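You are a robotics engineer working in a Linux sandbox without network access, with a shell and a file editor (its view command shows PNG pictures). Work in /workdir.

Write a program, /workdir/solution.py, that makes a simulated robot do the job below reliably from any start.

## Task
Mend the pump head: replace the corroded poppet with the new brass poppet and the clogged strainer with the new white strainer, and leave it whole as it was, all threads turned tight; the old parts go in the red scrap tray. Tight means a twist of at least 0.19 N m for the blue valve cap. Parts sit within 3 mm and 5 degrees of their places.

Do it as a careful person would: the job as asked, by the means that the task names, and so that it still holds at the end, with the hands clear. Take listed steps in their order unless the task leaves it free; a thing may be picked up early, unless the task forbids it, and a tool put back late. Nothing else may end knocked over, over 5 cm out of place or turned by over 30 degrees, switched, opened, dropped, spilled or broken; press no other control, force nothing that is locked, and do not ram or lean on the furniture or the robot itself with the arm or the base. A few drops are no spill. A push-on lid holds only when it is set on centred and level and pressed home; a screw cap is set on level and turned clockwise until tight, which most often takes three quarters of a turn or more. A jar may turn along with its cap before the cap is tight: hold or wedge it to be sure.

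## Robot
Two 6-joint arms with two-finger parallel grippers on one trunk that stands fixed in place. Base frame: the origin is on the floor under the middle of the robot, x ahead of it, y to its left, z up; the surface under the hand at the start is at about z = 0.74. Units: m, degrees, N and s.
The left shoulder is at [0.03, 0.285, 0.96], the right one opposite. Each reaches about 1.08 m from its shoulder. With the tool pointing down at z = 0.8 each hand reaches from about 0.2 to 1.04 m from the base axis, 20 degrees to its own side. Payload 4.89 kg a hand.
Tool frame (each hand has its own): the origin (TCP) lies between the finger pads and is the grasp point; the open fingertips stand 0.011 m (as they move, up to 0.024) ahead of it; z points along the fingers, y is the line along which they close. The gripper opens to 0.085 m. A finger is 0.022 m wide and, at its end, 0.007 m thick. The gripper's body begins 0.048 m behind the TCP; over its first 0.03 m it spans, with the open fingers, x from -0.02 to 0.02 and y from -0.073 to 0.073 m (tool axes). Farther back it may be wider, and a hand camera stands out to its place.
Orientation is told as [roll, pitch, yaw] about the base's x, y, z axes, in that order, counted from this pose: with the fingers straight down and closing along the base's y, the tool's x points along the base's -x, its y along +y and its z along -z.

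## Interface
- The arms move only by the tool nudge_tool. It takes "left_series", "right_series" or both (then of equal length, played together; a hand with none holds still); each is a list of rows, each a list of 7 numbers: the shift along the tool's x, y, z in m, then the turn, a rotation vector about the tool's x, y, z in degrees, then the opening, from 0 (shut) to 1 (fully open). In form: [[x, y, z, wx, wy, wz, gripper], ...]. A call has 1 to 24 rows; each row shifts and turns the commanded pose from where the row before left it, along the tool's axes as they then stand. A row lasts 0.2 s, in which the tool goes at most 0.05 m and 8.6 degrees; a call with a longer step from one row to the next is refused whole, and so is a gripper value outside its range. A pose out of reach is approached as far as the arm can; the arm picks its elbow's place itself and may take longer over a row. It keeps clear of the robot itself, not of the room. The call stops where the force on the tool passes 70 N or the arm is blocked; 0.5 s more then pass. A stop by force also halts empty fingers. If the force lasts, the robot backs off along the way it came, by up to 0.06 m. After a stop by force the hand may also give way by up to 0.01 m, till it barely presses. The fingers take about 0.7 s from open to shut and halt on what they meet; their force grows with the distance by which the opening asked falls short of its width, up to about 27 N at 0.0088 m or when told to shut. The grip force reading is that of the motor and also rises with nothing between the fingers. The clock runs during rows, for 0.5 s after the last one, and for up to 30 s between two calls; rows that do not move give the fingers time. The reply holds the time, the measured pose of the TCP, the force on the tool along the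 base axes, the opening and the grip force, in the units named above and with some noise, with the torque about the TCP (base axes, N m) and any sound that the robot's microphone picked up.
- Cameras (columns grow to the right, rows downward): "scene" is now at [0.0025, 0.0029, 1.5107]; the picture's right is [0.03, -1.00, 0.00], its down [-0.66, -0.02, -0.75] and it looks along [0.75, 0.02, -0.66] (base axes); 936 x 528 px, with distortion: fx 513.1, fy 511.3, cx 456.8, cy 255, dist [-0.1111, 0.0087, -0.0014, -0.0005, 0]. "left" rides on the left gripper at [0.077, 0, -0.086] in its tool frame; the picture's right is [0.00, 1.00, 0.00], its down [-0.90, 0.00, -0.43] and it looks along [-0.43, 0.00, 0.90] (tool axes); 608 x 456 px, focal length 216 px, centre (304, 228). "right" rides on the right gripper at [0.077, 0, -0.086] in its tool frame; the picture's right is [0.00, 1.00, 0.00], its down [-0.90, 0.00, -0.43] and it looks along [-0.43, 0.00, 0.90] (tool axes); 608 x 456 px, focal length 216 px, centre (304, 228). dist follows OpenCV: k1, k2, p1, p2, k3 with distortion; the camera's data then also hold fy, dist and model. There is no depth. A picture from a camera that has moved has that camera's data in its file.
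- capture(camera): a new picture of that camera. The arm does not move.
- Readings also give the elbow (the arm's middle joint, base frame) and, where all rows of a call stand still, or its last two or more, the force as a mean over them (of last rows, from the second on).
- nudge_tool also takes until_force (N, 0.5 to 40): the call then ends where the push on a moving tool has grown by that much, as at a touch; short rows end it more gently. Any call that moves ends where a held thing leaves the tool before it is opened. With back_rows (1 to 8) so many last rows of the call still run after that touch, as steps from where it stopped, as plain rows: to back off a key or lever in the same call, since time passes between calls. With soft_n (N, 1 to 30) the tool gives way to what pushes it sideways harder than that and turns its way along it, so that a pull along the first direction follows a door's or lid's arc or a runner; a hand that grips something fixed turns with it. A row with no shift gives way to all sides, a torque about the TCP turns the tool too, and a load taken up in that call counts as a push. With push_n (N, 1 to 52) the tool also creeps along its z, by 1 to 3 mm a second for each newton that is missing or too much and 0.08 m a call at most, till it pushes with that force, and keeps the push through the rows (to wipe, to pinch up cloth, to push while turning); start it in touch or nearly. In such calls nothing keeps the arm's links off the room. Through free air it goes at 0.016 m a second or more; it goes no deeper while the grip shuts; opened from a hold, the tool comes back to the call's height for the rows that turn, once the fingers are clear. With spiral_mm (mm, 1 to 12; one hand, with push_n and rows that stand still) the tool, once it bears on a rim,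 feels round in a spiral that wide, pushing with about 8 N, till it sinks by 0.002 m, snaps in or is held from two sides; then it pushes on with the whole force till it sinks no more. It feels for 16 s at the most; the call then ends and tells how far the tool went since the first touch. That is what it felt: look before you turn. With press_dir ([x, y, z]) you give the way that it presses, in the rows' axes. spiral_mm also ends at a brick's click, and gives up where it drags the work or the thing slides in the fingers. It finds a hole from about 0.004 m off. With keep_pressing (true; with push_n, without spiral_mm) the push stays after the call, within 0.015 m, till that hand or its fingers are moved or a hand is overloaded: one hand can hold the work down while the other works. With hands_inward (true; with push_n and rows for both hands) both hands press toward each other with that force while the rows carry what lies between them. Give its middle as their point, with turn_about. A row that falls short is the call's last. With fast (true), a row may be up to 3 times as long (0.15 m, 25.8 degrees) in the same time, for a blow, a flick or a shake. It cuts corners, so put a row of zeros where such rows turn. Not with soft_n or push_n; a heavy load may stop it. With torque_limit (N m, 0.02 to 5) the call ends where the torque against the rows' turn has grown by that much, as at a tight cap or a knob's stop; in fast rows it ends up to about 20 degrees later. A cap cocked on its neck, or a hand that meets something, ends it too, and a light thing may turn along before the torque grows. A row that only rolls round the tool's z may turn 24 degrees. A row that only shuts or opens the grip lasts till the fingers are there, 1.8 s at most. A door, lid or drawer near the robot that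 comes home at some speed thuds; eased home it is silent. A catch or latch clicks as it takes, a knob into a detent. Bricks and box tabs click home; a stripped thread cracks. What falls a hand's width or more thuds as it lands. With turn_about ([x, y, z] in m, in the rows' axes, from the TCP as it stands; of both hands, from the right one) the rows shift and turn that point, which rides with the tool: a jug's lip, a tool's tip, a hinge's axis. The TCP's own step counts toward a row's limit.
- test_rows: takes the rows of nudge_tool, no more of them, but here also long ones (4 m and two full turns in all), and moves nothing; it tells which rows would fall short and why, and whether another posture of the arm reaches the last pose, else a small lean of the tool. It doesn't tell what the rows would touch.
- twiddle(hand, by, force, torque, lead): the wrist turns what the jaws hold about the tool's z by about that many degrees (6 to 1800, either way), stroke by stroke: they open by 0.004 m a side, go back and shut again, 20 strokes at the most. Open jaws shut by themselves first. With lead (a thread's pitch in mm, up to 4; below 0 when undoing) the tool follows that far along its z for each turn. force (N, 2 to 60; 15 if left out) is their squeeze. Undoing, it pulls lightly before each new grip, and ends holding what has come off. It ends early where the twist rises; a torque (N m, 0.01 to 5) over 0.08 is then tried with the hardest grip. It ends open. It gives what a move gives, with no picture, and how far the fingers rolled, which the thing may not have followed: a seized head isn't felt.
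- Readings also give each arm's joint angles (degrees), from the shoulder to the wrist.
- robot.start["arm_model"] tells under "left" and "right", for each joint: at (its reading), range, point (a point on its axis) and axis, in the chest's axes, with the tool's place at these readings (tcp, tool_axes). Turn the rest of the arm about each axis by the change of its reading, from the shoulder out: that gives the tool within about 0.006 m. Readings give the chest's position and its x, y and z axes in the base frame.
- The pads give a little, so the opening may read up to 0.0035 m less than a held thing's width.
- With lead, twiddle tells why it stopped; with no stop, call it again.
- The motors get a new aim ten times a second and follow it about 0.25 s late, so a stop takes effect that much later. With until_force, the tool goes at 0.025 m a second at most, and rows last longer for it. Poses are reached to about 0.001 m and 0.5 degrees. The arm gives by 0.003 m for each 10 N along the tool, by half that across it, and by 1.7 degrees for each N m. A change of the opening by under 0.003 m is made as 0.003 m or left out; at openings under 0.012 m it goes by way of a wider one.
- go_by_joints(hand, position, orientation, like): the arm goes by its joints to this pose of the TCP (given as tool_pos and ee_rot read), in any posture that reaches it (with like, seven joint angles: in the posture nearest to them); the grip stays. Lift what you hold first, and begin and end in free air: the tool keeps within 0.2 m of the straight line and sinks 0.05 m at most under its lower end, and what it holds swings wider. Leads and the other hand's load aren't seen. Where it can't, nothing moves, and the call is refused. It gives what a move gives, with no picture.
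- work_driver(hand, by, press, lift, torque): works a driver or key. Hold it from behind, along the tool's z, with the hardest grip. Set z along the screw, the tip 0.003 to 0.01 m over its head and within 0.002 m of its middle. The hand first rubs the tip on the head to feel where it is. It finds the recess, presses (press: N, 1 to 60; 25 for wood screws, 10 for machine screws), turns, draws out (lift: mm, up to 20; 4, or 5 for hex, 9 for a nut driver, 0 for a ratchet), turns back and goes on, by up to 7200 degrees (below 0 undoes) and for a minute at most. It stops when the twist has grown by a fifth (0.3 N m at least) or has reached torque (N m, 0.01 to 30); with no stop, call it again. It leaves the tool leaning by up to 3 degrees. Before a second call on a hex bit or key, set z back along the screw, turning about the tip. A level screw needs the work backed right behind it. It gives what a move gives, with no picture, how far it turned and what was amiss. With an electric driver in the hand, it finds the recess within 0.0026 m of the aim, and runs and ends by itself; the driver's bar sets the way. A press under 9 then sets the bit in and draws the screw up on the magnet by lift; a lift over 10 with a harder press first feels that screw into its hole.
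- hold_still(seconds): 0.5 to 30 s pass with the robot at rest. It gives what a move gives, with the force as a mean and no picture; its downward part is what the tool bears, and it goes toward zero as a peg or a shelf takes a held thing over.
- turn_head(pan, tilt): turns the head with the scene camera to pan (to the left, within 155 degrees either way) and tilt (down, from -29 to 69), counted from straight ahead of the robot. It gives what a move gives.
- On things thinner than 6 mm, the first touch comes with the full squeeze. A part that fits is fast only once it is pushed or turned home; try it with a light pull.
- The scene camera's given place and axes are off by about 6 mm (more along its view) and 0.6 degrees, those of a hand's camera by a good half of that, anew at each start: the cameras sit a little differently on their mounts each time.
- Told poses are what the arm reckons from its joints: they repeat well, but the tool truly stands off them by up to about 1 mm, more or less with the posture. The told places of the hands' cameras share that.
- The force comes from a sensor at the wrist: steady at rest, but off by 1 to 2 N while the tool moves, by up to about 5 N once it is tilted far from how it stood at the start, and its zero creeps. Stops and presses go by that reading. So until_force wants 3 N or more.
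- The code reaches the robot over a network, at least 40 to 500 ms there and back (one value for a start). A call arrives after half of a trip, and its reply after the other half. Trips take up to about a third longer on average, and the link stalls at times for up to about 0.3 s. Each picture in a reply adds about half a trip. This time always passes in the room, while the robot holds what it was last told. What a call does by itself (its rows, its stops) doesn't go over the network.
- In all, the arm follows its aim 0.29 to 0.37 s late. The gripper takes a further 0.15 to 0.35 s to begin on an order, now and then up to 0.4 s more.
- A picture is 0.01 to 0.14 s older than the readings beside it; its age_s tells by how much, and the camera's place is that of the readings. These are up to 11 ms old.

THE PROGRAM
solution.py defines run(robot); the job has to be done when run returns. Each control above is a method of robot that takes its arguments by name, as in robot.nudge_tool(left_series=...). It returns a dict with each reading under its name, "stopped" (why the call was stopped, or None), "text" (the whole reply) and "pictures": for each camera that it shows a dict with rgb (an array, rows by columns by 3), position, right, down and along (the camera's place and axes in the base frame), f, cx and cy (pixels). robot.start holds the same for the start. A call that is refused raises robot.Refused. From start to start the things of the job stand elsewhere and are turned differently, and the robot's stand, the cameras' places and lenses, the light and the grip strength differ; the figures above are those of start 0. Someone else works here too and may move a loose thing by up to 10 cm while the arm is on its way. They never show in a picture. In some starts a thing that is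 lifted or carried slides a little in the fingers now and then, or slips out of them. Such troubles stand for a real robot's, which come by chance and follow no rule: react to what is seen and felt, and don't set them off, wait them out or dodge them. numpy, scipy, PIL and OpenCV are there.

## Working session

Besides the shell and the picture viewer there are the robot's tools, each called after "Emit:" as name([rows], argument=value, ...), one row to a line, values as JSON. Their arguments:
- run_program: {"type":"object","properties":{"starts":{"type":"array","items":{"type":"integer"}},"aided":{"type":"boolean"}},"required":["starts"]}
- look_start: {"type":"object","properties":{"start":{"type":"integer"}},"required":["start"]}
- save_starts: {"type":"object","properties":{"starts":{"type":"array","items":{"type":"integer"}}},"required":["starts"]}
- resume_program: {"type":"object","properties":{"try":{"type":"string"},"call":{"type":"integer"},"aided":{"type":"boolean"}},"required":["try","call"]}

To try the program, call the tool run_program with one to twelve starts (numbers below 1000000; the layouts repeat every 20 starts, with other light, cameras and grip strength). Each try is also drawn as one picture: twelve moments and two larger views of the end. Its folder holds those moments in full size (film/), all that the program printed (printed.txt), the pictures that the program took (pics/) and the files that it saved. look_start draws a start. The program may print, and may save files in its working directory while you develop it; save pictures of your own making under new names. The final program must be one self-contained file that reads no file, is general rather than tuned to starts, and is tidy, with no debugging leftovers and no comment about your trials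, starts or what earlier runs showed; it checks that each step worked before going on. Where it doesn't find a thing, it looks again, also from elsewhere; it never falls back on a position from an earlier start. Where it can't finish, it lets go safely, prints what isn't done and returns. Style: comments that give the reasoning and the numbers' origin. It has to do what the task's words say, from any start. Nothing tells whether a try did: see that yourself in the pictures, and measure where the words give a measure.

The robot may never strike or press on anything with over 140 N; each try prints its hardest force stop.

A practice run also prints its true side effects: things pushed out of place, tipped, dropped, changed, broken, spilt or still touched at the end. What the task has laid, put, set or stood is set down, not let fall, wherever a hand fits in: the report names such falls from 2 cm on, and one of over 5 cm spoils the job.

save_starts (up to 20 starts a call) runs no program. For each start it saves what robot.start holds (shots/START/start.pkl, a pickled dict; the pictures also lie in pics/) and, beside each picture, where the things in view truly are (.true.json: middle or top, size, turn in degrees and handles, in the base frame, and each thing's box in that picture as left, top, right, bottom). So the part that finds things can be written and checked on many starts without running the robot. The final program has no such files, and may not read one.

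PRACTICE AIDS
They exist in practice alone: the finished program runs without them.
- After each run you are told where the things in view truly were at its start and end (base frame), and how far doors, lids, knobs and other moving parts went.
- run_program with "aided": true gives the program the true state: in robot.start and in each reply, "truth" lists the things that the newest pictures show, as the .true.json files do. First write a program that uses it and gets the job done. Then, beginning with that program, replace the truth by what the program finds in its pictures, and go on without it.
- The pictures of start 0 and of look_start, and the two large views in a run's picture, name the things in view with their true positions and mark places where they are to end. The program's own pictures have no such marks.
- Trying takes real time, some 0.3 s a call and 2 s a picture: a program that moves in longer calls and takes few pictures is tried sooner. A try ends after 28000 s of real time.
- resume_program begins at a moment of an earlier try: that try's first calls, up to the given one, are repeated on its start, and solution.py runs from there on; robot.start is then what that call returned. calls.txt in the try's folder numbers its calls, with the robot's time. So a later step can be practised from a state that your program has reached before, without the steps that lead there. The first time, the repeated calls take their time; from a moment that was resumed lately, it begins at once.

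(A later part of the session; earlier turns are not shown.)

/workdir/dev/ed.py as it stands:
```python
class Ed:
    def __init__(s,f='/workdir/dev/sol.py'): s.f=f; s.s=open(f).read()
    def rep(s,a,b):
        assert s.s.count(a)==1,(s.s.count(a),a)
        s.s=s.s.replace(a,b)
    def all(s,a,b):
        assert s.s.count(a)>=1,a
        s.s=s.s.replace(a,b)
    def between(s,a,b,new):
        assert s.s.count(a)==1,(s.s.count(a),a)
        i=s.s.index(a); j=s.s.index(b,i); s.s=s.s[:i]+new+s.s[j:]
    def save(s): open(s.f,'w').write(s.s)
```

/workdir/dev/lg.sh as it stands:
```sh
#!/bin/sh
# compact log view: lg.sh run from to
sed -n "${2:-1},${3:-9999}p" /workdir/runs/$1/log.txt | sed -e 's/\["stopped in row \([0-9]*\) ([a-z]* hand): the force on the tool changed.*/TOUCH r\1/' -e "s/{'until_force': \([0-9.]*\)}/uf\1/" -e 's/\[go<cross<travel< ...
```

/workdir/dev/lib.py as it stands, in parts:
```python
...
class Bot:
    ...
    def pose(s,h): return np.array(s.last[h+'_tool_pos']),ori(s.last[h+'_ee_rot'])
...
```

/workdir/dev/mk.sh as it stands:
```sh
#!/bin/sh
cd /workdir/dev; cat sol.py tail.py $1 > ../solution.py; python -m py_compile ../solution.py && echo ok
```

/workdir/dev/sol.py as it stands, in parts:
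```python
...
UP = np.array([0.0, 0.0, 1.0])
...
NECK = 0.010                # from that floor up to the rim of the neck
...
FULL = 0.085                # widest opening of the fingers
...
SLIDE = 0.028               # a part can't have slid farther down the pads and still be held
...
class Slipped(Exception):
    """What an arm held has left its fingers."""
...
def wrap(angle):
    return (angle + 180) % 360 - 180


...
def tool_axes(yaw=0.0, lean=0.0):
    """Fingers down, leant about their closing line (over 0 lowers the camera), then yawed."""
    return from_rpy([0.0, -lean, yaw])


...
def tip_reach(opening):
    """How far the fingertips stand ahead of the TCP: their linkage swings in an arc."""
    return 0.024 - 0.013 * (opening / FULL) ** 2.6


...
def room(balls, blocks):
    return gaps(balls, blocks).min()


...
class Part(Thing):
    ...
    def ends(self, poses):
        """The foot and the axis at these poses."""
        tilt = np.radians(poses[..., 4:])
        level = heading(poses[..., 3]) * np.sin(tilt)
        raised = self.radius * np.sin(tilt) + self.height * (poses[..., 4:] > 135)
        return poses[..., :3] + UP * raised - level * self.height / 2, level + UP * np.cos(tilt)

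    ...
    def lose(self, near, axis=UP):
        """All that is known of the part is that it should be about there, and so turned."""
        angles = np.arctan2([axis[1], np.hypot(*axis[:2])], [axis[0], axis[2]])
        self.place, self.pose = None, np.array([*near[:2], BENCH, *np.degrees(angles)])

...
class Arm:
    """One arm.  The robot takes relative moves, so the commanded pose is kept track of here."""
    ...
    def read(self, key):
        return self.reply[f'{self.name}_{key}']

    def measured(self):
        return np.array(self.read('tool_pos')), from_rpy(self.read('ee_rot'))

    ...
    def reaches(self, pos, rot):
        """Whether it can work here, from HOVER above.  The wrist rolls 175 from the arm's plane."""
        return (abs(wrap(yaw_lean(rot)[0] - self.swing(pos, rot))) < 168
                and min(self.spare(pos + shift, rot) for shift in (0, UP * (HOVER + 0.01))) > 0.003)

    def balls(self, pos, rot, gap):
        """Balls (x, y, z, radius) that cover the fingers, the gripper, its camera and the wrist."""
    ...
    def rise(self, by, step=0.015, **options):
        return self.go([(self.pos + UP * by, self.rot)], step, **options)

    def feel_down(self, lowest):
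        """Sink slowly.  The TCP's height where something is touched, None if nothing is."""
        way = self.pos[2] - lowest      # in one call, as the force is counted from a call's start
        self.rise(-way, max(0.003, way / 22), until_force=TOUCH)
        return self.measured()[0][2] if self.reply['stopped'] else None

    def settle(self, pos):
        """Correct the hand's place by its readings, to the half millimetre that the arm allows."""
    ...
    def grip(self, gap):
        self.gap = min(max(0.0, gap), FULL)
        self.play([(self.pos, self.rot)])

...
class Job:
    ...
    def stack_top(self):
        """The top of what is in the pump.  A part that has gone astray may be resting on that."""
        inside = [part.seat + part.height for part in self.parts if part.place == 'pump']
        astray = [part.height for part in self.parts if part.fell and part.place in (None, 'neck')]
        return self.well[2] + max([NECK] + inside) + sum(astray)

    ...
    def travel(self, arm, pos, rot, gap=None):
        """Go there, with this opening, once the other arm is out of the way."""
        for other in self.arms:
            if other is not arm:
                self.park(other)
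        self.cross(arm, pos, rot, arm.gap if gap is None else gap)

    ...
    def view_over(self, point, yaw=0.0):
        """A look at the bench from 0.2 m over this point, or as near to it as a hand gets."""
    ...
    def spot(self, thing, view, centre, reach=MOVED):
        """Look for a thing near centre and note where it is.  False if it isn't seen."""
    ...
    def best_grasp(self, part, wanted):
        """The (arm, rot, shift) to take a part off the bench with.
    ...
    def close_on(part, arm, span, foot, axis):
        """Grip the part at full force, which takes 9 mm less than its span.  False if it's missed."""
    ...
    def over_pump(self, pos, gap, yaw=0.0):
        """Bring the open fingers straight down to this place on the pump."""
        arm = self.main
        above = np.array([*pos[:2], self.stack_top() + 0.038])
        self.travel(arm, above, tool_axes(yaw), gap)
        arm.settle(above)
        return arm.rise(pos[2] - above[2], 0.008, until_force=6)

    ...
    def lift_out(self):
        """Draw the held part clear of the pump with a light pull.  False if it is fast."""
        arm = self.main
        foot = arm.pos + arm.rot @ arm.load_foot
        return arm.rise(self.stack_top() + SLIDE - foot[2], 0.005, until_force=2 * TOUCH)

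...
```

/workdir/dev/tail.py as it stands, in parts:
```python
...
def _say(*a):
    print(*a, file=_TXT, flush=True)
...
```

View /workdir/runs/028_start7/film.png

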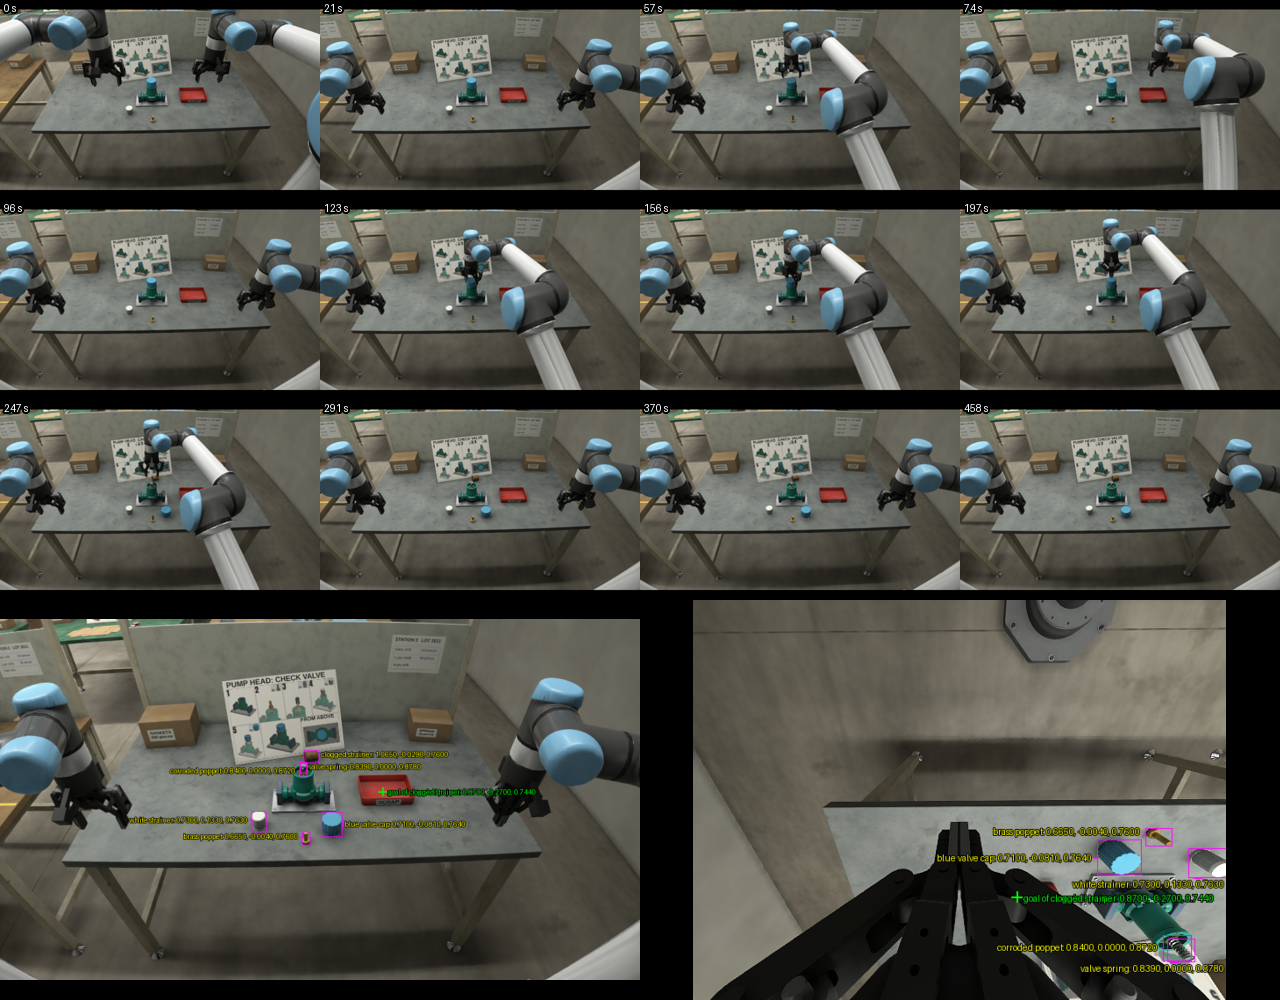

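```bash
cd /workdir/dev; W=170 ./lg.sh 028_start8 244 256; echo; W=170 ./lg.sh 028_start8 327 340; echo;  W=170 ./lg.sh 028_start8 458 470; echo; W=170 ./lg.sh 028_start11 255 266
```

```text
LODGED corroded poppet True best 0.33 seat 0.11 [0.019 0.002 0.019] [ 6. 66.]
195 504.8 r x4 [0.8526, 0.0003, 0.9385] [0.0, -0.2, 3.6] F[-0.1, -0.4, 0.5] Tz 0.0 op 0.0364  [T<over_pump<take_from_pump] ['right hand out of reach, approached as far as
196 505.8 r x2 [0.8537, 0.0002, 0.9385] [0.0, -0.3, 3.6] F[-0.3, 0.4, 0.0] Tz -0.01 op 0.0364  [go<settle<over_pump<take_from_pump<carry] ['right hand out of reach, appro
197 506.7 r x2 [0.8552, -0.0008, 0.9385] [0.1, -0.5, 3.6] F[-0.5, 0.0, 0.0] Tz 0.0 op 0.0364  [go<settle<over_pump<take_from_pump<carry] ['right hand out of reach, approa
198 507.6 r x2 [0.8564, -0.0005, 0.9374] [0.2, -0.7, 3.6] F[-0.5, 0.5, 0.0] Tz 0.0 op 0.0364  [go<settle<over_pump<take_from_pump<carry] ['right hand out of reach, approa
199 510.7 r x8 [0.8564, -0.0003, 0.8863] [0.1, -0.6, 3.6] F[-1.1, -0.3, 2.5] Tz -0.01 op 0.0369 uf6 [go<rise<over_pump<take_from_pump<carry] 
200 512.2 r x1 [0.8564, -0.0011, 0.8878] [0.2, -0.7, 3.6] F[-0.1, -2.4, 6.0] Tz 0.01 op 0.0117  [grip<close_on<take_from_pump<carry<drops] 
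201 514.2 r x7 [0.8569, -0.0003, 0.9141] [0.3, -0.7, 3.6] F[-0.4, 0.5, -0.4] Tz 0.0 op 0.0 uf8.0 [go<rise<lift_out<take_from_pump<carry] ['stopped in row 7 (right hand): 
Looking again, as the corroded poppet slipped out of the fingers.
202 517.7 hold_still x0 [0.8568, -0.0004, 0.9139] [0.3, -0.6, 3.6] F[-0.5, 0.4, -0.2] Tz 0.0 op 0.0 {'seconds': 3} [note_slip<carry<drops] 
203 519.4 r x4 [0.856, -0.0007, 0.9434] [0.4, -0.9, 3.6] F[0.0, -0.3, 0.2] Tz -0.01 op 0.0  [go<rise<note_slip<carry<drops] 
204 521.6 r x7 [0.8395, -0.0094, 0.9401] [-0.1, -0.2, -29.9] F[-0.2, 0.1, 0.7] Tz 0.0 op 0.0853  [T<view_over<search] 
205 0.0 SHOT#38 right [view_over<search<carry]

LODGED corroded poppet True best 0.43 seat 0.17 [0.013 0.    0.021] [ 0. 54.]
246 698.5 r x4 [0.8542, -0.0026, 0.9384] [0.3, -0.2, -0.2] F[0.1, 0.1, 0.4] Tz -0.02 op 0.0359  [T<over_pump<take_from_pump] ['right hand out of reach, approached as far 
247 699.5 r x2 [0.8555, -0.0025, 0.9389] [0.3, -0.3, -0.2] F[0.2, -0.3, 0.1] Tz -0.02 op 0.0359  [go<settle<over_pump<take_from_pump<carry] ['right hand out of reach, app
248 700.4 r x2 [0.8561, -0.0024, 0.9387] [0.4, -0.4, -0.2] F[-0.7, 0.1, 0.1] Tz -0.02 op 0.0359  [go<settle<over_pump<take_from_pump<carry] ['right hand out of reach, app
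249 701.4 r x2 [0.8573, -0.0017, 0.9389] [0.3, -0.7, -0.2] F[0.4, 0.1, 0.1] Tz -0.01 op 0.0359  [go<settle<over_pump<take_from_pump<carry] ['right hand out of reach, appr
250 704.4 r x8 [0.8569, -0.002, 0.8866] [0.3, -0.9, -0.2] F[0.7, 0.8, 3.8] Tz 0.0 op 0.0359 uf6 [go<rise<over_pump<take_from_pump<carry] 
251 706.0 r x1 [0.8569, -0.0022, 0.888] [0.3, -0.4, -0.1] F[0.1, -0.8, 5.9] Tz 0.0 op 0.0117  [grip<close_on<take_from_pump<carry<drops] 
252 708.3 r x8 [0.8576, -0.0014, 0.9148] [0.3, -0.4, -0.2] F[0.1, 0.7, -0.2] Tz -0.02 op 0.0117 uf8.0 [go<rise<lift_out<take_from_pump<carry] 
253 712.5 r x16 [0.8665, -0.2232, 0.8387] [0.0, -0.9, 89.8] F[0.2, 0.7, -0.5] Tz -0.02 op 0.0117  [T<set_down<carry] 
254 0.0 SHOT#56 right [anything_moved<set_down<carry]
255 715.0 r x5 [0.8662, -0.223, 0.8066] [0.0, -0.9, 89.8] F[-0.3, 0.2, 0.4] Tz -0.01 op 0.0117 uf4.0 [go<set_down<carry<drops] 
256 717.9 r x15 [0.8672, -0.223, 0.7804] [0.0, -0.8, 89.8] F[-0.1, 0.5, 1.6] Tz 0.0 op 0.0117 uf4.0 [go<rise<feel_down<set_down<carry] TOUCH r12
257 719.2 r x1 [0.8672, -0.223, 0.7804] [0.0, -0.8, 89.8] F[-0.3, 0.5, 1.2] Tz 0.0 op 0.0364  [grip<release<set_down<carry<drops] 
258 720.9 r x5 [0.8658, -0.2232, 0.8304] [0.0, -0.8, 89.8] F[0.2, -0.1, 0.0] Tz -0.02 op 0.0364  [go<release<set_down<carry<drops] 

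LODGED brass poppet True best 0.31 seat 0.20 [ 0.003 -0.016  0.011] [282.  90.]
342 967.3 r x17 [0.8441, -0.0269, 0.9394] [0.0, -0.2, 101.9] F[0.1, 0.1, 0.2] Tz -0.01 op 0.0356  [T<over_pump<take_from_pump] 
343 968.4 r x2 [0.846, -0.0264, 0.9395] [0.0, -0.2, 101.9] F[-0.1, 0.5, 0.4] Tz -0.02 op 0.0356  [go<settle<over_pump<take_from_pump<carry] 
344 971.5 r x8 [0.8458, -0.0262, 0.8862] [0.1, -0.2, 101.9] F[-0.1, -0.2, 1.0] Tz -0.01 op 0.0356 uf6 [go<rise<over_pump<take_from_pump<carry] 
345 973.0 r x1 [0.8455, -0.026, 0.8876] [-0.2, -0.1, 101.9] F[-1.6, -0.5, 3.6] Tz 0.0 op 0.012  [grip<close_on<take_from_pump<carry<drops] 
346 975.1 r x7 [0.8456, -0.0262, 0.9135] [-0.3, -0.1, 101.9] F[-0.5, -0.5, 0.3] Tz -0.02 op 0.012 uf8.0 [go<rise<lift_out<take_from_pump<carry] 
347 980.2 r x18 [0.7015, 0.1002, 0.8352] [-0.1, -0.3, 0.2] F[-0.5, -0.2, 0.1] Tz -0.01 op 0.012  [T<set_down<carry] 
348 0.0 SHOT#78 right [anything_moved<set_down<carry]
     find valve cap 1.06 [0.6898 0.0012 0.74   0.     0.    ] err [-0.2  1.2] tilt 0 cpu 0.2
     find spring 0.96 [ 0.708  -0.0951  0.74    0.      0.    ] err [-1.   4.9] tilt 0 cpu 0.4
349 983.4 r x5 [0.7009, 0.1001, 0.8035] [-0.1, -0.3, 0.2] F[-0.4, 0.2, 0.1] Tz -0.01 op 0.012 uf4.0 [go<set_down<carry<drops] 
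350 986.3 r x15 [0.7012, 0.1003, 0.7756] [0.0, -0.4, 0.2] F[0.5, -0.3, 1.6] Tz 0.0 op 0.012 uf4.0 [go<rise<feel_down<set_down<carry] TOUCH r12
351 987.7 r x1 [0.7012, 0.1003, 0.7756] [0.0, -0.4, 0.2] F[0.3, -0.1, 0.6] Tz -0.01 op 0.0364  [grip<release<set_down<carry<drops] 

LODGED corroded poppet True best 0.29 seat 0.14 [ 0.002 -0.01   0.023] [282.  30.]
198 560.0 r x17 [0.8423, -0.0155, 0.9405] [-0.1, 0.1, 101.9] F[0.0, 0.0, 0.2] Tz 0.02 op 0.0364  [T<over_pump<take_from_pump] 
199 561.3 r x2 [0.8429, -0.0153, 0.9405] [-0.1, 0.1, 101.9] F[-0.4, 0.4, 0.4] Tz -0.01 op 0.0364  [go<settle<over_pump<take_from_pump<carry] 
200 564.5 r x8 [0.8428, -0.0154, 0.8873] [-0.1, 0.1, 101.9] F[0.3, 0.1, 0.7] Tz 0.01 op 0.0364 uf6 [go<rise<over_pump<take_from_pump<carry] 
201 566.2 r x1 [0.8429, -0.0154, 0.8883] [0.0, 0.1, 101.9] F[-0.5, -0.3, 3.0] Tz 0.04 op 0.0121  [grip<close_on<take_from_pump<carry<drops] 
202 568.7 r x8 [0.843, -0.0156, 0.9207] [-0.1, 0.1, 101.9] F[0.1, 0.6, -0.8] Tz -0.01 op 0.0121 uf8.0 [go<rise<lift_out<take_from_pump<carry] 
203 572.6 r x13 [0.8656, -0.246, 0.8397] [0.0, 0.0, 89.5] F[0.4, 0.6, -0.1] Tz -0.01 op 0.0121  [T<set_down<carry] 
204 0.0 SHOT#42 right [anything_moved<set_down<carry]
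     find scrap tray 0.69 [ 0.8684 -0.2686  0.74    0.1408  0.    ]  cpu 0.6
205 576.1 r x5 [0.8659, -0.2461, 0.8081] [-0.1, -0.1, 89.5] F[-0.2, 0.4, -0.1] Tz 0.0 op 0.0121 uf4.0 [go<set_down<carry<drops] 
206 579.6 r x15 [0.8664, -0.2465, 0.776] [-0.1, -0.1, 89.5] F[0.0, 0.5, 1.3] Tz 0.03 op 0.0121 uf4.0 [go<rise<feel_down<set_down<carry] TOUCH r14
207 581.3 r x1 [0.8664, -0.2465, 0.776] [-0.1, -0.1, 89.5] F[0.0, 0.6, 0.5] Tz 0.02 op 0.0367  [grip<release<set_down<carry<drops] 
```

```bash
cd /workdir/dev; python - <<'E'
from ed import Ed
e=Ed()
e.rep("""        self.doubtful = False   # whether its ends may have been mistaken since
""","""        self.doubtful = False   # whether its ends may have been mistaken since
        self.tried = []         # the tool's axes in each attempt at it since it was last held
""")
e.between("""    @property
    def yaw(self):""","    # ------------------------------------------------------------ keeping clear","")
e.rep("""        self.searches += 1
        if last is not None and self.spot(thing, self.view_over(last, self.yaw), last):
""","""        if last is not None and self.spot(thing, self.view_over(last, next(self.sides)), last):
""")
e.rep("""        self.searches = 0       # how many there have been
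        self.unseen = []        # blocks where the load touched something on its way down
""","""        self.unseen = []        # blocks where the load touched something on its way down
        self.sides = itertools.cycle((30, -30, 0))  # yaws to look from, so that no mistake is just repeated
""")
e.rep("""        else the part may be taken 6 mm off the middle of the pads, or 20 degrees askew of them.
""","""        else the part may be taken 6 mm off the middle of the pads, or 20 degrees askew of them.
        A grasp within some 25 degrees of one that has failed is avoided.
""")
e.rep("""            if not arm.reaches(pos, rot):
                continue
            gap = room(np.vstack([arm.balls(pos, rot, width) for width in (span, clear_of(span))]), blocks)
""","""            on_head = not part.plain and shift @ axis < -0.003      # the pads would catch a poppet's head
            if on_head or not arm.reaches(pos, rot):
                continue
            gap = room(np.vstack([arm.balls(pos, rot, width) for width in (span, clear_of(span))]), blocks)
""")
e.rep("""            cost += 0.1 * abs(wrap(yaw) - self.yaw) + abs(lean) + 10 * abs(skew) + 2000 * abs(aside)
""","""            cost += 0.1 * abs(wrap(yaw)) + abs(lean) + 10 * abs(skew) + 2000 * abs(aside)
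            cost += sum(max(0, 60 - 100 * np.linalg.norm(rot - tried)) for tried in part.tried)
""")
e.rep("""        arm, rot, shift = self.best_grasp(part, wanted)
""","""        arm, rot, shift = self.best_grasp(part, wanted)
        part.tried.append(rot)
""")
e.rep("""        part.place = 'hand'
""","""        part.place, part.tried = 'hand', []
""")
e.between("    def over_pump(self","        if self.lift_out():\n            return arm",'''    def over_pump(self, pos, gap, rot=tool_axes()):
        """Bring the open fingers straight down to this place on the pump."""
        arm = self.main
        above = np.array([*pos[:2], self.stack_top() + 0.038])
        self.travel(arm, above, rot, gap)
        arm.settle(above)
        return arm.rise(pos[2] - above[2], 0.008, until_force=6)

    def neck_grasp(self, part):
        """The (pos, rot) to take a part off the neck with: across its outer end, just off the rim.

        With its top toward the camera it can be stood up from this grip.  A lean gains reach.
        """
        foot, axis = part.ends(part.pose)
        for turn, lean in ((180, 0), (0, 0), (0, 12)):
            pos, rot = foot + axis * 0.75 * part.height, tool_axes(part.pose[3] + turn, lean)
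            pos[2] = max(pos[2], self.well[2] + NECK + lowest_tcp(part.width, rot))
            if self.main.reaches(pos, rot):
                break
        return pos, rot

    def take_from_pump(self, part):
        """The arm that now holds the part; None if the part is not there, or not yet free."""
        arm, foot, axis = self.main, self.well + UP * part.seat, UP
        pos, rot = foot + UP * part.hold, tool_axes()
        if part.place == 'neck':
            (foot, axis), (pos, rot) = part.ends(part.pose), self.neck_grasp(part)
        if not (self.over_pump(pos, clear_of(part.width), rot)
                and self.close_on(part, arm, part.width, foot, axis)):
            arm.rise(0.04)
            part.lose(self.well)
            part.fell = True
            return None
''')
e.rep("""        lowest = part.pose[2] + 0.001 - tip_reach(span) * rot[2, 2] + 0.011 * abs(rot[2, 0])
        return middle + rot[:, 2] * max(lowest - middle[2], 0.005) / rot[2, 2]
""","""        return middle + rot[:, 2] * max(part.pose[2] + lowest_tcp(span, rot) - middle[2], 0.005) / rot[2, 2]
""")
e.rep('''def clear_of(width):''','''def lowest_tcp(opening, rot):
    """The TCP's height over a surface when the corners of the fingertips are 1 mm off it."""
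    return 0.001 - tip_reach(opening) * rot[2, 2] + 0.011 * abs(rot[2, 0])


def clear_of(width):''')
e.rep("if arm.feel_down(pos[2] - 0.012) is None:","if arm.feel_down(pos[2] - SLIDE) is None:")
e.save()
E
grep -n "self.yaw\|searches" sol.py
cat > inj2.py <<'E'

# ---- test harness: the fingers open at random moments of a carry, up to three times in a run
_I = dict(rng=None, left=None, used=0, plan=None)
_send = Arm.send; _close = Job.close_on
def _inj_close(part, arm, *a, **k):
    ok = _close(part, arm, *a, **k)
    if _I['rng'] is None:
        _I['rng'] = np.random.default_rng(int(arm.robot.start['pictures']['scene']['rgb'].sum()) + _SEED)
    _I['left'] = None
    if ok and _I['used'] < 3 and _I['rng'].random() < 0.35:
        _I['left'] = _I['rng'].uniform(0.04, 0.25)
    return ok
def _inj_send(self, rows, **options):
    if self.load and _I['left'] is not None and 'push_n' not in options:
        d = np.cumsum([np.linalg.norm(r[:3]) + 0.002 * np.linalg.norm(r[3:]) for r in rows])
        if d[-1] > _I['left'] and options.get('until_force', 9) > 4:
            k = int(np.argmax(d > _I['left'])); _I['left'] = None; _I['used'] += 1
            wide = min(1, (self.read('opening') + 0.014) / FULL)
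            series = [[*map(float, row), self.gap / FULL if i < k - 1 else wide] for i, row in enumerate(rows[:k + 2])]
            _say('INJECT', self.load.name, 'row', k)
            self.robot.nudge_tool(**{f'{self.name}_series': series})
            self.robot.nudge_tool(**{f'{self.name}_series': [[0, 0, 0, 0, 0, 0, wide]] * 2})
            self.reply = self.robot.nudge_tool(**{f'{self.name}_series': [[0, 0, 0, 0, 0, 0, self.gap / FULL]]})
            self.pos, self.rot = self.measured()
            raise Slipped(self)
        _I['left'] -= d[-1]
    return _send(self, rows, **options)
Job.close_on = staticmethod(_inj_close); Arm.send = _inj_send
_slip = Job.note_slip
def _inj_slip(self, part, arm):
    at = arm.pos - self.well
    _slip(self, part, arm)
    _ST['watch'] = (part.name, at)
Job.note_slip = _inj_slip
_lodged=Job.lodged
def _log_lodged(self,part):
    sc=part.score; got=[]
    def score(v,p,c): got.append(sc(v,p,c)); return got[-1]
    part.score=score
    try: r=_lodged(self,part)
    finally: del part.score
    m=np.mean(got,0); f,a=part.ends(part.pose)
    _say('LODGED',part.name,bool(r),'best %.2f seat %.2f'%(m.max(),m[0]),(f+a*part.height/2-self.well).round(3),part.pose[3:])
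    return r
Job.lodged=_log_lodged
_SEED=1
E
./mk.sh inj2.py
```

```text
ok
```

Emit:
run_program(starts=[0,1,2,3,4,5,6,7,8,9,10,11], aided=true)

```text
start 0: the program ran to its end; ended at 592 s after 262 calls; force stops 0; side effects: none; picture: runs/029_start0/film.png
truly, at the start (base frame, m): brass poppet middle [0.742, 0.006, 0.76], turned -29.0 degrees; white strainer middle [0.864, 0.215, 0.763], turned -144.0 degrees; blue valve cap middle [0.84, 0.0, 0.881], turned -90.0 degrees; red scrap tray top [0.87, -0.27, 0.744], turned -90.0 degrees; red scrap tray middle [0.87, -0.27, 0.757], turned -90.0 degrees
truly, at the end (base frame, m): white strainer middle [0.84, -0.001, 0.875], turned -145.0 degrees; blue valve cap middle [0.84, 0.0, 0.881], turned -35.0 degrees; corroded poppet middle [0.871, -0.301, 0.764], turned -180.0 degrees; clogged strainer middle [0.869, -0.241, 0.767], turned -90.0 degrees; red scrap tray top [0.87, -0.27, 0.744], turned -90.0 degrees
calls 262 cpu 41

start 1: the program ran to its end; ended at 335 s after 135 calls; force stops 0; side effects: rw strainer old on the floor; picture: runs/029_start1/film.png
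truly, at the start (base frame, m): brass poppet middle [0.873, 0.259, 0.76], turned 50.0 degrees; white strainer middle [0.766, 0.254, 0.763], turned -147.0 degrees; blue valve cap middle [0.84, 0.1, 0.881], turned -90.0 degrees; red scrap tray top [0.87, -0.17, 0.744], turned -90.0 degrees
truly, at the end (base frame, m): brass poppet middle [0.873, 0.259, 0.76], turned 50.0 degrees; valve spring middle [0.84, 0.1, 0.878], turned -90.0 degrees; white strainer middle [0.766, 0.254, 0.763], turned -147.0 degrees; blue valve cap middle [0.69, 0.1, 0.764], turned -11.0 degrees; corroded poppet middle [0.84, 0.1, 0.872], turned -90.0 degrees; red scrap tray top [0.87, -0.17, 0.744], turned -90.0 degrees
Stopped: the clogged strainer is nowhere to be seen.  Not done: scrap the clogged strainer; take out the spring; scrap the corroded poppet; fit the brass poppet; refit the spring; fit the white strainer; screw the cap tight; see that the old parts are in the tray.
calls 135 cpu 49

start 2: the program ran to its end; ended at 947 s after 398 calls; force stops 0; side effects: none; picture: runs/029_start2/film.png
truly, at the start (base frame, m): brass poppet middle [0.732, 0.16, 0.76], turned 56.0 degrees; white strainer middle [0.781, 0.103, 0.763], turned 72.0 degrees; blue valve cap middle [0.89, 0.15, 0.881], turned -90.0 degrees; red scrap tray top [0.92, -0.12, 0.744], turned -90.0 degrees
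truly, at the end (base frame, m): blue valve cap middle [0.89, 0.15, 0.881], turned -12.0 degrees; corroded poppet middle [0.903, -0.092, 0.764], turned -42.0 degrees; clogged strainer middle [0.92, -0.15, 0.767], turned -99.0 degrees; red scrap tray top [0.92, -0.12, 0.744], turned -90.0 degrees
calls 398 cpu 125

start 3: the program ran to its end; ended at 355 s after 149 calls; force stops 0; side effects: none; picture: runs/029_start3/film.png
truly, at the start (base frame, m): brass poppet middle [0.733, 0.068, 0.76], turned -102.0 degrees; white strainer middle [0.799, 0.37, 0.763], turned 96.0 degrees; blue valve cap middle [0.84, 0.05, 0.881], turned -90.0 degrees; red scrap tray top [0.87, -0.22, 0.744], turned -90.0 degrees
truly, at the end (base frame, m): brass poppet middle [0.733, 0.068, 0.76], turned -102.0 degrees; valve spring middle [0.841, 0.05, 0.878], turned -87.0 degrees; white strainer middle [0.799, 0.37, 0.763], turned 96.0 degrees; blue valve cap middle [0.829, 0.252, 0.764], turned -9.0 degrees; corroded poppet middle [0.84, 0.05, 0.872], turned -90.0 degrees; clogged strainer middle [1.057, 0.083, 0.76], turned -19.0 degrees; red scrap tray top [0.87, -0.22, 0.744], turned -90.0 degrees
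Stopped: no hand can get at the clogged strainer.  Not done: scrap the clogged strainer; take out the spring; scrap the corroded poppet; fit the brass poppet; refit the spring; fit the white strainer; screw the cap tight; see that the old parts are in the tray.
calls 149 cpu 56

start 4: the program ran to its end; ended at 744 s after 253 calls; force stops 0; side effects: none; picture: runs/029_start4/film.png
truly, at the start (base frame, m): brass poppet middle [0.849, 0.082, 0.76], turned -12.0 degrees; white strainer middle [0.928, 0.082, 0.763], turned -63.0 degrees; blue valve cap middle [0.84, -0.05, 0.881], turned -90.0 degrees; red scrap tray top [0.87, -0.32, 0.744], turned -90.0 degrees; red scrap tray middle [0.87, -0.32, 0.757], turned -90.0 degrees
truly, at the end (base frame, m): brass poppet middle [0.849, 0.082, 0.76], turned -12.0 degrees; valve spring middle [0.82, -0.063, 0.874], turned -98.0 degrees; white strainer middle [0.928, 0.082, 0.763], turned -63.0 degrees; blue valve cap middle [0.69, -0.051, 0.764], turned -10.0 degrees; corroded poppet middle [0.84, -0.05, 0.872], turned -90.0 degrees; clogged strainer middle [0.869, -0.29, 0.767], turned -83.0 degrees; red scrap tray top [0.87, -0.32, 0.744], turned -90.0 degrees
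Stopped: the spring is nowhere to be seen.  Not done: take out the spring; scrap the corroded poppet; fit the brass poppet; refit the spring; fit the white strainer; screw the cap tight; see that the old parts are in the tray.
calls 253 cpu 164

start 5: the program ran to its end; ended at 330 s after 121 calls; force stops 0; side effects: rw cap on the floor; picture: runs/029_start5/film.png
truly, at the start (base frame, m): brass poppet middle [0.858, 0.23, 0.76], turned -49.0 degrees; white strainer middle [0.734, 0.099, 0.763], turned -177.0 degrees; blue valve cap middle [0.84, 0.05, 0.881], turned -90.0 degrees; red scrap tray top [0.87, -0.22, 0.744], turned -90.0 degrees
truly, at the end (base frame, m): brass poppet middle [0.858, 0.23, 0.76], turned -49.0 degrees; white strainer middle [0.734, 0.099, 0.763], turned -177.0 degrees; blue valve cap middle [0.268, -0.055, 0.028], turned 43.0 degrees; clogged strainer middle [0.84, 0.05, 0.875], turned -90.0 degrees; red scrap tray top [0.87, -0.22, 0.744], turned -90.0 degrees
Stopped: the valve cap is nowhere to be seen.  Not done: take off the cap; scrap the clogged strainer; take out the spring; scrap the corroded poppet; fit the brass poppet; refit the spring; fit the white strainer; screw the cap tight; see that the old parts are in the tray.
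calls 121 cpu 45

start 6: the program ran to its end; ended at 316 s after 127 calls; force stops 0; side effects: rw cap on the floor; picture: runs/029_start6/film.png
truly, at the start (base frame, m): brass poppet middle [0.731, 0.139, 0.76], turned -141.0 degrees; white strainer middle [0.919, -0.102, 0.763], turned -41.0 degrees; blue valve cap middle [0.84, 0.0, 0.881], turned -90.0 degrees; red scrap tray top [0.87, -0.27, 0.744], turned -90.0 degrees
truly, at the end (base frame, m): brass poppet middle [0.731, 0.139, 0.76], turned -141.0 degrees; white strainer middle [0.919, -0.102, 0.763], turned -41.0 degrees; blue valve cap middle [0.93, -1.868, 0.029], turned 7.0 degrees; clogged strainer middle [0.84, 0.0, 0.875], turned -90.0 degrees; red scrap tray top [0.87, -0.27, 0.744], turned -90.0 degrees
Stopped: the valve cap is nowhere to be seen.  Not done: take off the cap; scrap the clogged strainer; take out the spring; scrap the corroded poppet; fit the brass poppet; refit the spring; fit the white strainer; screw the cap tight; see that the old parts are in the tray.
calls 127 cpu 47

start 7: the program ran to its end; ended at 910 s after 355 calls; force stops 0; side effects: none; picture: runs/029_start7/film.png
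truly, at the start (base frame, m): brass poppet middle [0.665, -0.004, 0.76], turned 114.0 degrees; white strainer middle [0.73, 0.133, 0.763], turned 137.0 degrees; blue valve cap middle [0.84, 0.0, 0.881], turned -90.0 degrees; red scrap tray top [0.87, -0.27, 0.744], turned -90.0 degrees; red scrap tray middle [0.87, -0.27, 0.757], turned -90.0 degrees
truly, at the end (base frame, m): brass poppet middle [0.84, 0.0, 0.872], turned 115.0 degrees; valve spring middle [0.841, 0.0, 0.878], turned -14.0 degrees; white strainer middle [0.84, 0.001, 0.875], turned -72.0 degrees; blue valve cap middle [0.84, 0.0, 0.881], turned -10.0 degrees; corroded poppet middle [0.869, -0.302, 0.764], turned -179.0 degrees; clogged strainer middle [0.87, -0.242, 0.767], turned -90.0 degrees; red scrap tray top [0.87, -0.27, 0.744], turned -90.0 degrees
calls 355 cpu 79

start 8: the program ran to its end; ended at 518 s after 184 calls; force stops 0; side effects: none; picture: runs/029_start8/film.png
truly, at the start (base frame, m): brass poppet middle [0.884, 0.236, 0.76], turned 8.0 degrees; white strainer middle [0.799, 0.2, 0.763], turned 32.0 degrees; blue valve cap middle [0.84, 0.0, 0.881], turned -90.0 degrees; red scrap tray top [0.87, -0.27, 0.744], turned -90.0 degrees; red scrap tray middle [0.87, -0.27, 0.757], turned -90.0 degrees
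truly, at the end (base frame, m): brass poppet middle [0.884, 0.236, 0.76], turned 8.0 degrees; valve spring middle [0.839, -0.001, 0.878], turned -82.0 degrees; white strainer middle [0.799, 0.2, 0.763], turned 32.0 degrees; blue valve cap middle [0.691, 0.0, 0.764], turned -10.0 degrees; corroded poppet middle [0.84, 0.0, 0.872], turned -90.0 degrees; clogged strainer middle [0.869, -0.299, 0.767], turned -90.0 degrees; red scrap tray top [0.87, -0.27, 0.744], turned -90.0 degrees
Stopped: the corroded poppet is nowhere to be seen.  Not done: scrap the corroded poppet; fit the brass poppet; refit the spring; fit the white strainer; screw the cap tight; see that the old parts are in the tray.
calls 184 cpu 119

start 9: the program ran to its end; ended at 711 s after 301 calls; force stops 0; side effects: none; picture: runs/029_start9/film.png
truly, at the start (base frame, m): brass poppet middle [0.744, 0.143, 0.76], turned 54.0 degrees; white strainer middle [0.967, 0.096, 0.763], turned -10.0 degrees; blue valve cap middle [0.84, -0.05, 0.881], turned -90.0 degrees; red scrap tray top [0.87, -0.32, 0.744], turned -90.0 degrees
truly, at the end (base frame, m): white strainer middle [0.84, -0.05, 0.875], turned -74.0 degrees; blue valve cap middle [0.84, -0.05, 0.881], turned -7.0 degrees; corroded poppet middle [0.87, -0.366, 0.764], turned -179.0 degrees; clogged strainer middle [0.862, -0.302, 0.764], turned 14.0 degrees; red scrap tray top [0.87, -0.324, 0.744], turned -89.0 degrees
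calls 301 cpu 58

start 10: the program ran to its end; ended at 802 s after 353 calls; force stops 0; side effects: none; picture: runs/029_start10/film.png
truly, at the start (base frame, m): brass poppet middle [0.871, 0.24, 0.76], turned -47.0 degrees; white strainer middle [0.71, -0.084, 0.763], turned -89.0 degrees; blue valve cap middle [0.84, 0.0, 0.881], turned -90.0 degrees; red scrap tray top [0.87, -0.27, 0.744], turned -90.0 degrees
truly, at the end (base frame, m): brass poppet middle [0.84, -0.001, 0.872], turned -46.0 degrees; white strainer middle [0.841, 0.0, 0.875], turned -89.0 degrees; blue valve cap middle [0.84, 0.0, 0.881], turned -6.0 degrees; corroded poppet middle [0.868, -0.304, 0.753], turned 86.0 degrees; clogged strainer middle [0.868, -0.261, 0.764], turned 91.0 degrees; red scrap tray top [0.87, -0.272, 0.744], turned -89.0 degrees
calls 353 cpu 88

start 11: the program ran to its end; ended at 1295 s after 472 calls; force stops 0; side effects: none; picture: runs/029_start11/film.png
truly, at the start (base frame, m): brass poppet middle [0.81, 0.152, 0.76], turned -95.0 degrees; white strainer middle [0.742, 0.226, 0.763], turned 176.0 degrees; blue valve cap middle [0.84, 0.0, 0.881], turned -90.0 degrees; red scrap tray top [0.87, -0.27, 0.744], turned -90.0 degrees
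truly, at the end (base frame, m): white strainer middle [0.84, 0.0, 0.875], turned 168.0 degrees; blue valve cap middle [0.84, 0.0, 0.881], turned -3.0 degrees; corroded poppet middle [0.869, -0.3, 0.764], turned 0.0 degrees; clogged strainer middle [0.869, -0.24, 0.767], turned 157.0 degrees; red scrap tray top [0.87, -0.27, 0.744], turned -90.0 degrees
calls 472 cpu 239
```

```bash
cd /workdir/dev; for s in 0 1 2 3 4 5 6 7 8 9 10 11; do echo "== $s"; grep "FELL\|LODGED\|Looking" ../runs/029_start$s/log.txt | grep -v Looking| cut -c1-150; done; n=$(grep -n "LODGED" ../runs/029_start8/log.txt | tail -1 | cut -d: -f1); W=200 ./lg.sh 029_start8 $n $((n+8))
```

```text
== 0
== 1
FELL clogged strainer from [-0.029 -0.075  0.093] to [-1.101  0.475 -0.72 ] tilt 90
LODGED clogged strainer False best 0.11 seat -0.01 [-0.003  0.003  0.02 ] [132.  90.]
== 2
FELL corroded poppet from [-0.06  -0.15   0.031] to [-0.05  -0.116  0.02 ] tilt 0
FELL spring from [-0.055  0.031  0.101] to [-0.067  0.039  0.016] tilt 0
FELL white strainer from [-0.073 -0.03   0.053] to [-0.096 -0.039  0.023] tilt 0
== 3
FELL clogged strainer from [-0.019 -0.04   0.113] to [-0.004  0.014  0.152] tilt 47
LODGED clogged strainer True best 0.61 seat 0.03 [-0.005  0.015  0.04 ] [108.  54.]
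FELL clogged strainer from [-0.02  -0.004  0.112] to [0.217 0.033 0.02 ] tilt 90
== 4
FELL spring from [-0.028 -0.022  0.101] to [0.    0.001 0.138] tilt 0
LODGED spring False best 0.40 seat 0.40 [0.    0.    0.026] [0. 0.]
FELL spring from [-0.043 -0.033  0.098] to [-0.02  -0.012  0.134] tilt 49
LODGED spring False best 0.26 seat -0.00 [-0.019 -0.011  0.023] [210.  42.]
== 5
FELL valve cap from [-0.083 -0.033  0.103] to [-0.572 -0.103 -0.711] tilt 90
LODGED valve cap False best 0.18 seat 0.07 [0.003 0.006 0.04 ] [66. 30.]
== 6
FELL valve cap from [-0.075  0.     0.111] to [ 0.09  -1.868 -0.711] tilt 90
LODGED valve cap False best 0.17 seat 0.05 [ 0.003 -0.006  0.04 ] [294.  30.]
== 7
FELL spring from [0.    0.    0.101] to [-0.171  0.036  0.016] tilt 180
FELL white strainer from [-0.054  0.066  0.077] to [-0.077  0.092  0.023] tilt 0
FELL white strainer from [-0.021  0.026  0.112] to [-0.134 -0.005  0.023] tilt 180
== 8
FELL spring from [-0.014 -0.011  0.103] to [-0.001  0.001  0.138] tilt 0
LODGED corroded poppet False best 0.18 seat 0.12 [-0.003 -0.006  0.023] [240.  30.]
== 9
FELL clogged strainer from [ 0.007 -0.067  0.112] to [ 0.003 -0.156  0.02 ] tilt 90
FELL clogged strainer from [ 0.02  -0.239 -0.026] to [ 0.021 -0.252  0.024] tilt 90
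FELL white strainer from [-0.042  0.173 -0.013] to [-0.012  0.161  0.023] tilt 0
== 10
FELL clogged strainer from [-0.001  0.     0.087] to [0.    0.    0.135] tilt 0
LODGED clogged strainer False best 0.75 seat 0.75 [0.    0.    0.023] [0. 0.]
FELL clogged strainer from [ 0.012 -0.109  0.058] to [ 0.167 -0.103  0.02 ] tilt 90
FELL corroded poppet from [ 0.014 -0.157  0.035] to [-0.063 -0.117  0.009] tilt 101
== 11
FELL clogged strainer from [ 0.019 -0.187  0.033] to [ 0.013 -0.138  0.023] tilt 0
FELL brass poppet from [-0.029  0.152 -0.013] to [0.018 0.127 0.009] tilt 101
LODGED brass poppet True best 0.20 seat 0.11 [0.005 0.009 0.023] [60. 30.]
LODGED brass poppet True best 0.20 seat 0.10 [0.005 0.009 0.023] [60. 30.]
FELL brass poppet from [-0.005  0.122  0.022] to [0.016 0.121 0.013] tilt 115
FELL brass poppet from [0.014 0.133 0.02 ] to [0.018 0.149 0.009] tilt 101
LODGED corroded poppet False best 0.18 seat 0.12 [-0.003 -0.006  0.023] [240.  30.]
177 503.7 r x2 [0.8372, 0.0005, 0.9376] [0.0, 0.0, -0.2] F[-0.3, 0.0, 0.6] Tz 0.0 op 0.0  [T<feel_top<feel_pump] 
178 504.7 r x1 [0.8371, 0.0006, 0.9376] [0.0, 0.0, -0.2] F[-0.3, -0.2, 0.6] Tz 0.0 op 0.0  [grip<feel_top<feel_pump<seated<search] 
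179 505.8 r x2 [0.8403, -0.0007, 0.9376] [0.0, 0.0, -0.2] F[-0.5, 0.8, 0.2] Tz -0.01 op 0.0  [go<settle<feel_top<feel_pump<seated] 
180 508.5 r x12 [0.8402, -0.0007, 0.9174] [0.0, 0.0, -0.2] F[0.5, 0.1, 1.1] Tz 0.01 op 0.0 uf4.0 [go<rise<feel_down<feel_top<feel_pump] TOUCH r11
181 509.9 r x3 [0.84, -0.0007, 0.9371] [0.0, 0.0, -0.2] F[0.0, -0.4, -0.3] Tz -0.01 op 0.0  [go<rise<feel_top<feel_pump<seated] 
Stopped: the corroded poppet is nowhere to be seen.  Not done: scrap the corroded poppet; fit the brass poppet; refit the spring; fit the white strainer; screw the cap tight; see that the old parts ar
182 511.2 r x1 [0.8399, -0.0007, 0.937] [0.0, 0.0, -0.2] F[0.1, -0.5, -0.2] Tz -0.01 op 0.0099  [grip<withdraw] 
183 512.8 r x4 [0.8397, -0.0011, 0.9766] [0.0, 0.0, -0.2] F[-0.5, 0.4, 0.8] Tz -0.01 op 0.0099  [go<rise<withdraw] 
```

```bash
cd /workdir/dev; n=$(grep -n "FELL spring" ../runs/029_start8/log.txt | head -1 | cut -d: -f1); W=140 ./lg.sh 029_start8 $n $((n+34)) | grep -v "\[T<\|park"; echo ======; n=$(grep -n "FELL brass" ../runs/029_start11/log.txt | head -1 | cut -d: -f1); W=140 ./lg.sh 029_start11 $n $((n+75)) | grep "find\|SHOT" | awk '/SHOT/{s=$3" "$4; next} {print s, $0}' | cut -c1-130 | grep -v " 0\.    \] err\| 0\.  \] err"
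```

```text
FELL spring from [-0.014 -0.011  0.103] to [-0.001  0.001  0.138] tilt 0
108 0.0 SHOT#18 right [view_over<search<carry]
     find spring 0.27 [ 0.9297 -0.0377  0.74    0.      0.    ] err [ 90.7 -37.7] tilt 0 cpu 0.4
     find spring 0.29 [  0.9298  -0.0373   0.74   -18.5402 180.    ] err [ 90.8 -37.3] tilt 0 cpu 1.8
110 0.0 SHOT#19 right [view_over<views<search]
     find spring 0.37 [ 0.6021 -0.0892  0.74    0.      0.    ] err [-236.9  -89.2] tilt 0 cpu 0.7
     find spring 0.40 [ 1.0142 -0.079   0.74   96.3133 90.    ] err [175.2 -79. ] tilt 0 cpu 3.6
112 0.0 SHOT#20 right [view_over<views<search]
     find spring 0.32 [1.0061 0.1136 0.74   0.     0.    ] err [167.1 113.6] tilt 0 cpu 0.7
     find spring 0.44 [  0.9921   0.2261   0.74   116.1718  90.    ] err [153.1 226.1] tilt 0 cpu 3.6
115 0.0 SHOT#21 left [view_over<search<carry]
     find spring 0.37 [0.9992 0.2605 0.74   0.     0.    ] err [160.2 260.5] tilt 0 cpu 0.3
     find spring 0.40 [ 0.9982  0.2604  0.74   16.5888 90.    ] err [159.2 260.4] tilt 0 cpu 0.6
118 0.0 SHOT#22 right [view_over<views<search]
     find spring 0.46 [0.8758 0.2206 0.74   0.     0.    ] err [ 36.8 220.6] tilt 0 cpu 1.0
     find spring 0.41 [ 1.0049  0.272   0.74   37.0557 90.    ] err [165.9 272. ] tilt 0 cpu 3.4
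121 0.0 SHOT#23 left [view_over<search<carry]
     find spring 0.15 [0.9    0.1853 0.74   0.     0.    ] err [ 61.  185.3] tilt 0 cpu 0.3
     find spring 0.24 [ 0.8788  0.2373  0.74   40.9331 90.    ] err [ 39.8 237.3] tilt 0 cpu 0.6
123 0.0 SHOT#24 scene [head_view<views<search<carry]
     find spring 0.43 [ 0.8234 -0.5525  0.74    0.      0.    ] err [ -15.6 -552.5] tilt 0 cpu 2.2
     find spring 0.65 [ 0.7501 -0.542   0.74   47.6643 90.    ] err [ -88.9 -542. ] tilt 0 cpu 3.7
125 0.0 SHOT#25 right [view_over<search<carry]
     find spring 0.20 [ 0.7344 -0.5212  0.74    0.      0.    ] err [-104.6 -521.2] tilt 0 cpu 0.3
     find spring 0.23 [  0.7457  -0.5218   0.74   140.2765  90.    ] err [ -93.3 -521.8] tilt 0 cpu 0.6
======
SHOT#25 left      find brass poppet 0.66 [  0.8616   0.1248   0.74   326.1347 100.    ] err [ 3.6 -2.2] tilt 101 cpu 2.8
SHOT#26 left      find brass poppet 0.57 [  0.859    0.1267   0.74   327.28   100.    ] err [ 1.  -0.3] tilt 101 cpu 1.7
SHOT#27 left      find brass poppet 0.50 [  0.8636   0.1196   0.74   313.432  100.    ] err [ 2.6 -1.4] tilt 101 cpu 2.6
SHOT#28 left      find brass poppet 0.52 [  0.8596   0.1183   0.74   309.8704 100.    ] err [-1.4 -2.7] tilt 101 cpu 2.4
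SHOT#29 left      find brass poppet 0.34 [  0.871    0.1174   0.74   312.0592 100.    ] err [ 3.  -0.6] tilt 101 cpu 2.6
SHOT#30 left      find brass poppet 0.33 [  0.8576   0.1231   0.74   309.568  100.    ] err [-10.4   5.1] tilt 101 cpu 4.0
SHOT#31 left      find brass poppet 0.35 [  0.8713   0.118    0.74   312.6458 100.    ] err [3.3 0. ] tilt 101 cpu 0.5
SHOT#32 left      find brass poppet 0.62 [  0.8694   0.116    0.74   310.2592 100.    ] err [ 1.4 -2. ] tilt 101 cpu 3.9
SHOT#33 left      find brass poppet 0.37 [  0.8697   0.1185   0.74   310.9533 100.    ] err [1.7 0.5] tilt 101 cpu 0.5
SHOT#34 left      find brass poppet 0.47 [  0.8713   0.117    0.74   311.3347 100.    ] err [ 3.3 -1. ] tilt 101 cpu 3.9
SHOT#35 left      find brass poppet 0.37 [  0.8699   0.1183   0.74   310.8467 100.    ] err [1.9 0.3] tilt 101 cpu 0.6
SHOT#36 scene      find brass poppet 0.46 [  0.8858   0.1224   0.74   316.92   100.    ] err [17.8  4.4] tilt 101 cpu 4.5
SHOT#37 left      find brass poppet 0.35 [  0.8699   0.1185   0.74   310.1555 100.    ] err [1.9 0.5] tilt 101 cpu 0.6
SHOT#38 left      find brass poppet 0.49 [  0.8702   0.1154   0.74   308.2893 100.    ] err [ 2.2 -2.6] tilt 101 cpu 3.9
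SHOT#39 left      find brass poppet 0.35 [  0.8696   0.1186   0.74   310.0432 100.    ] err [1.6 0.6] tilt 101 cpu 0.5
```

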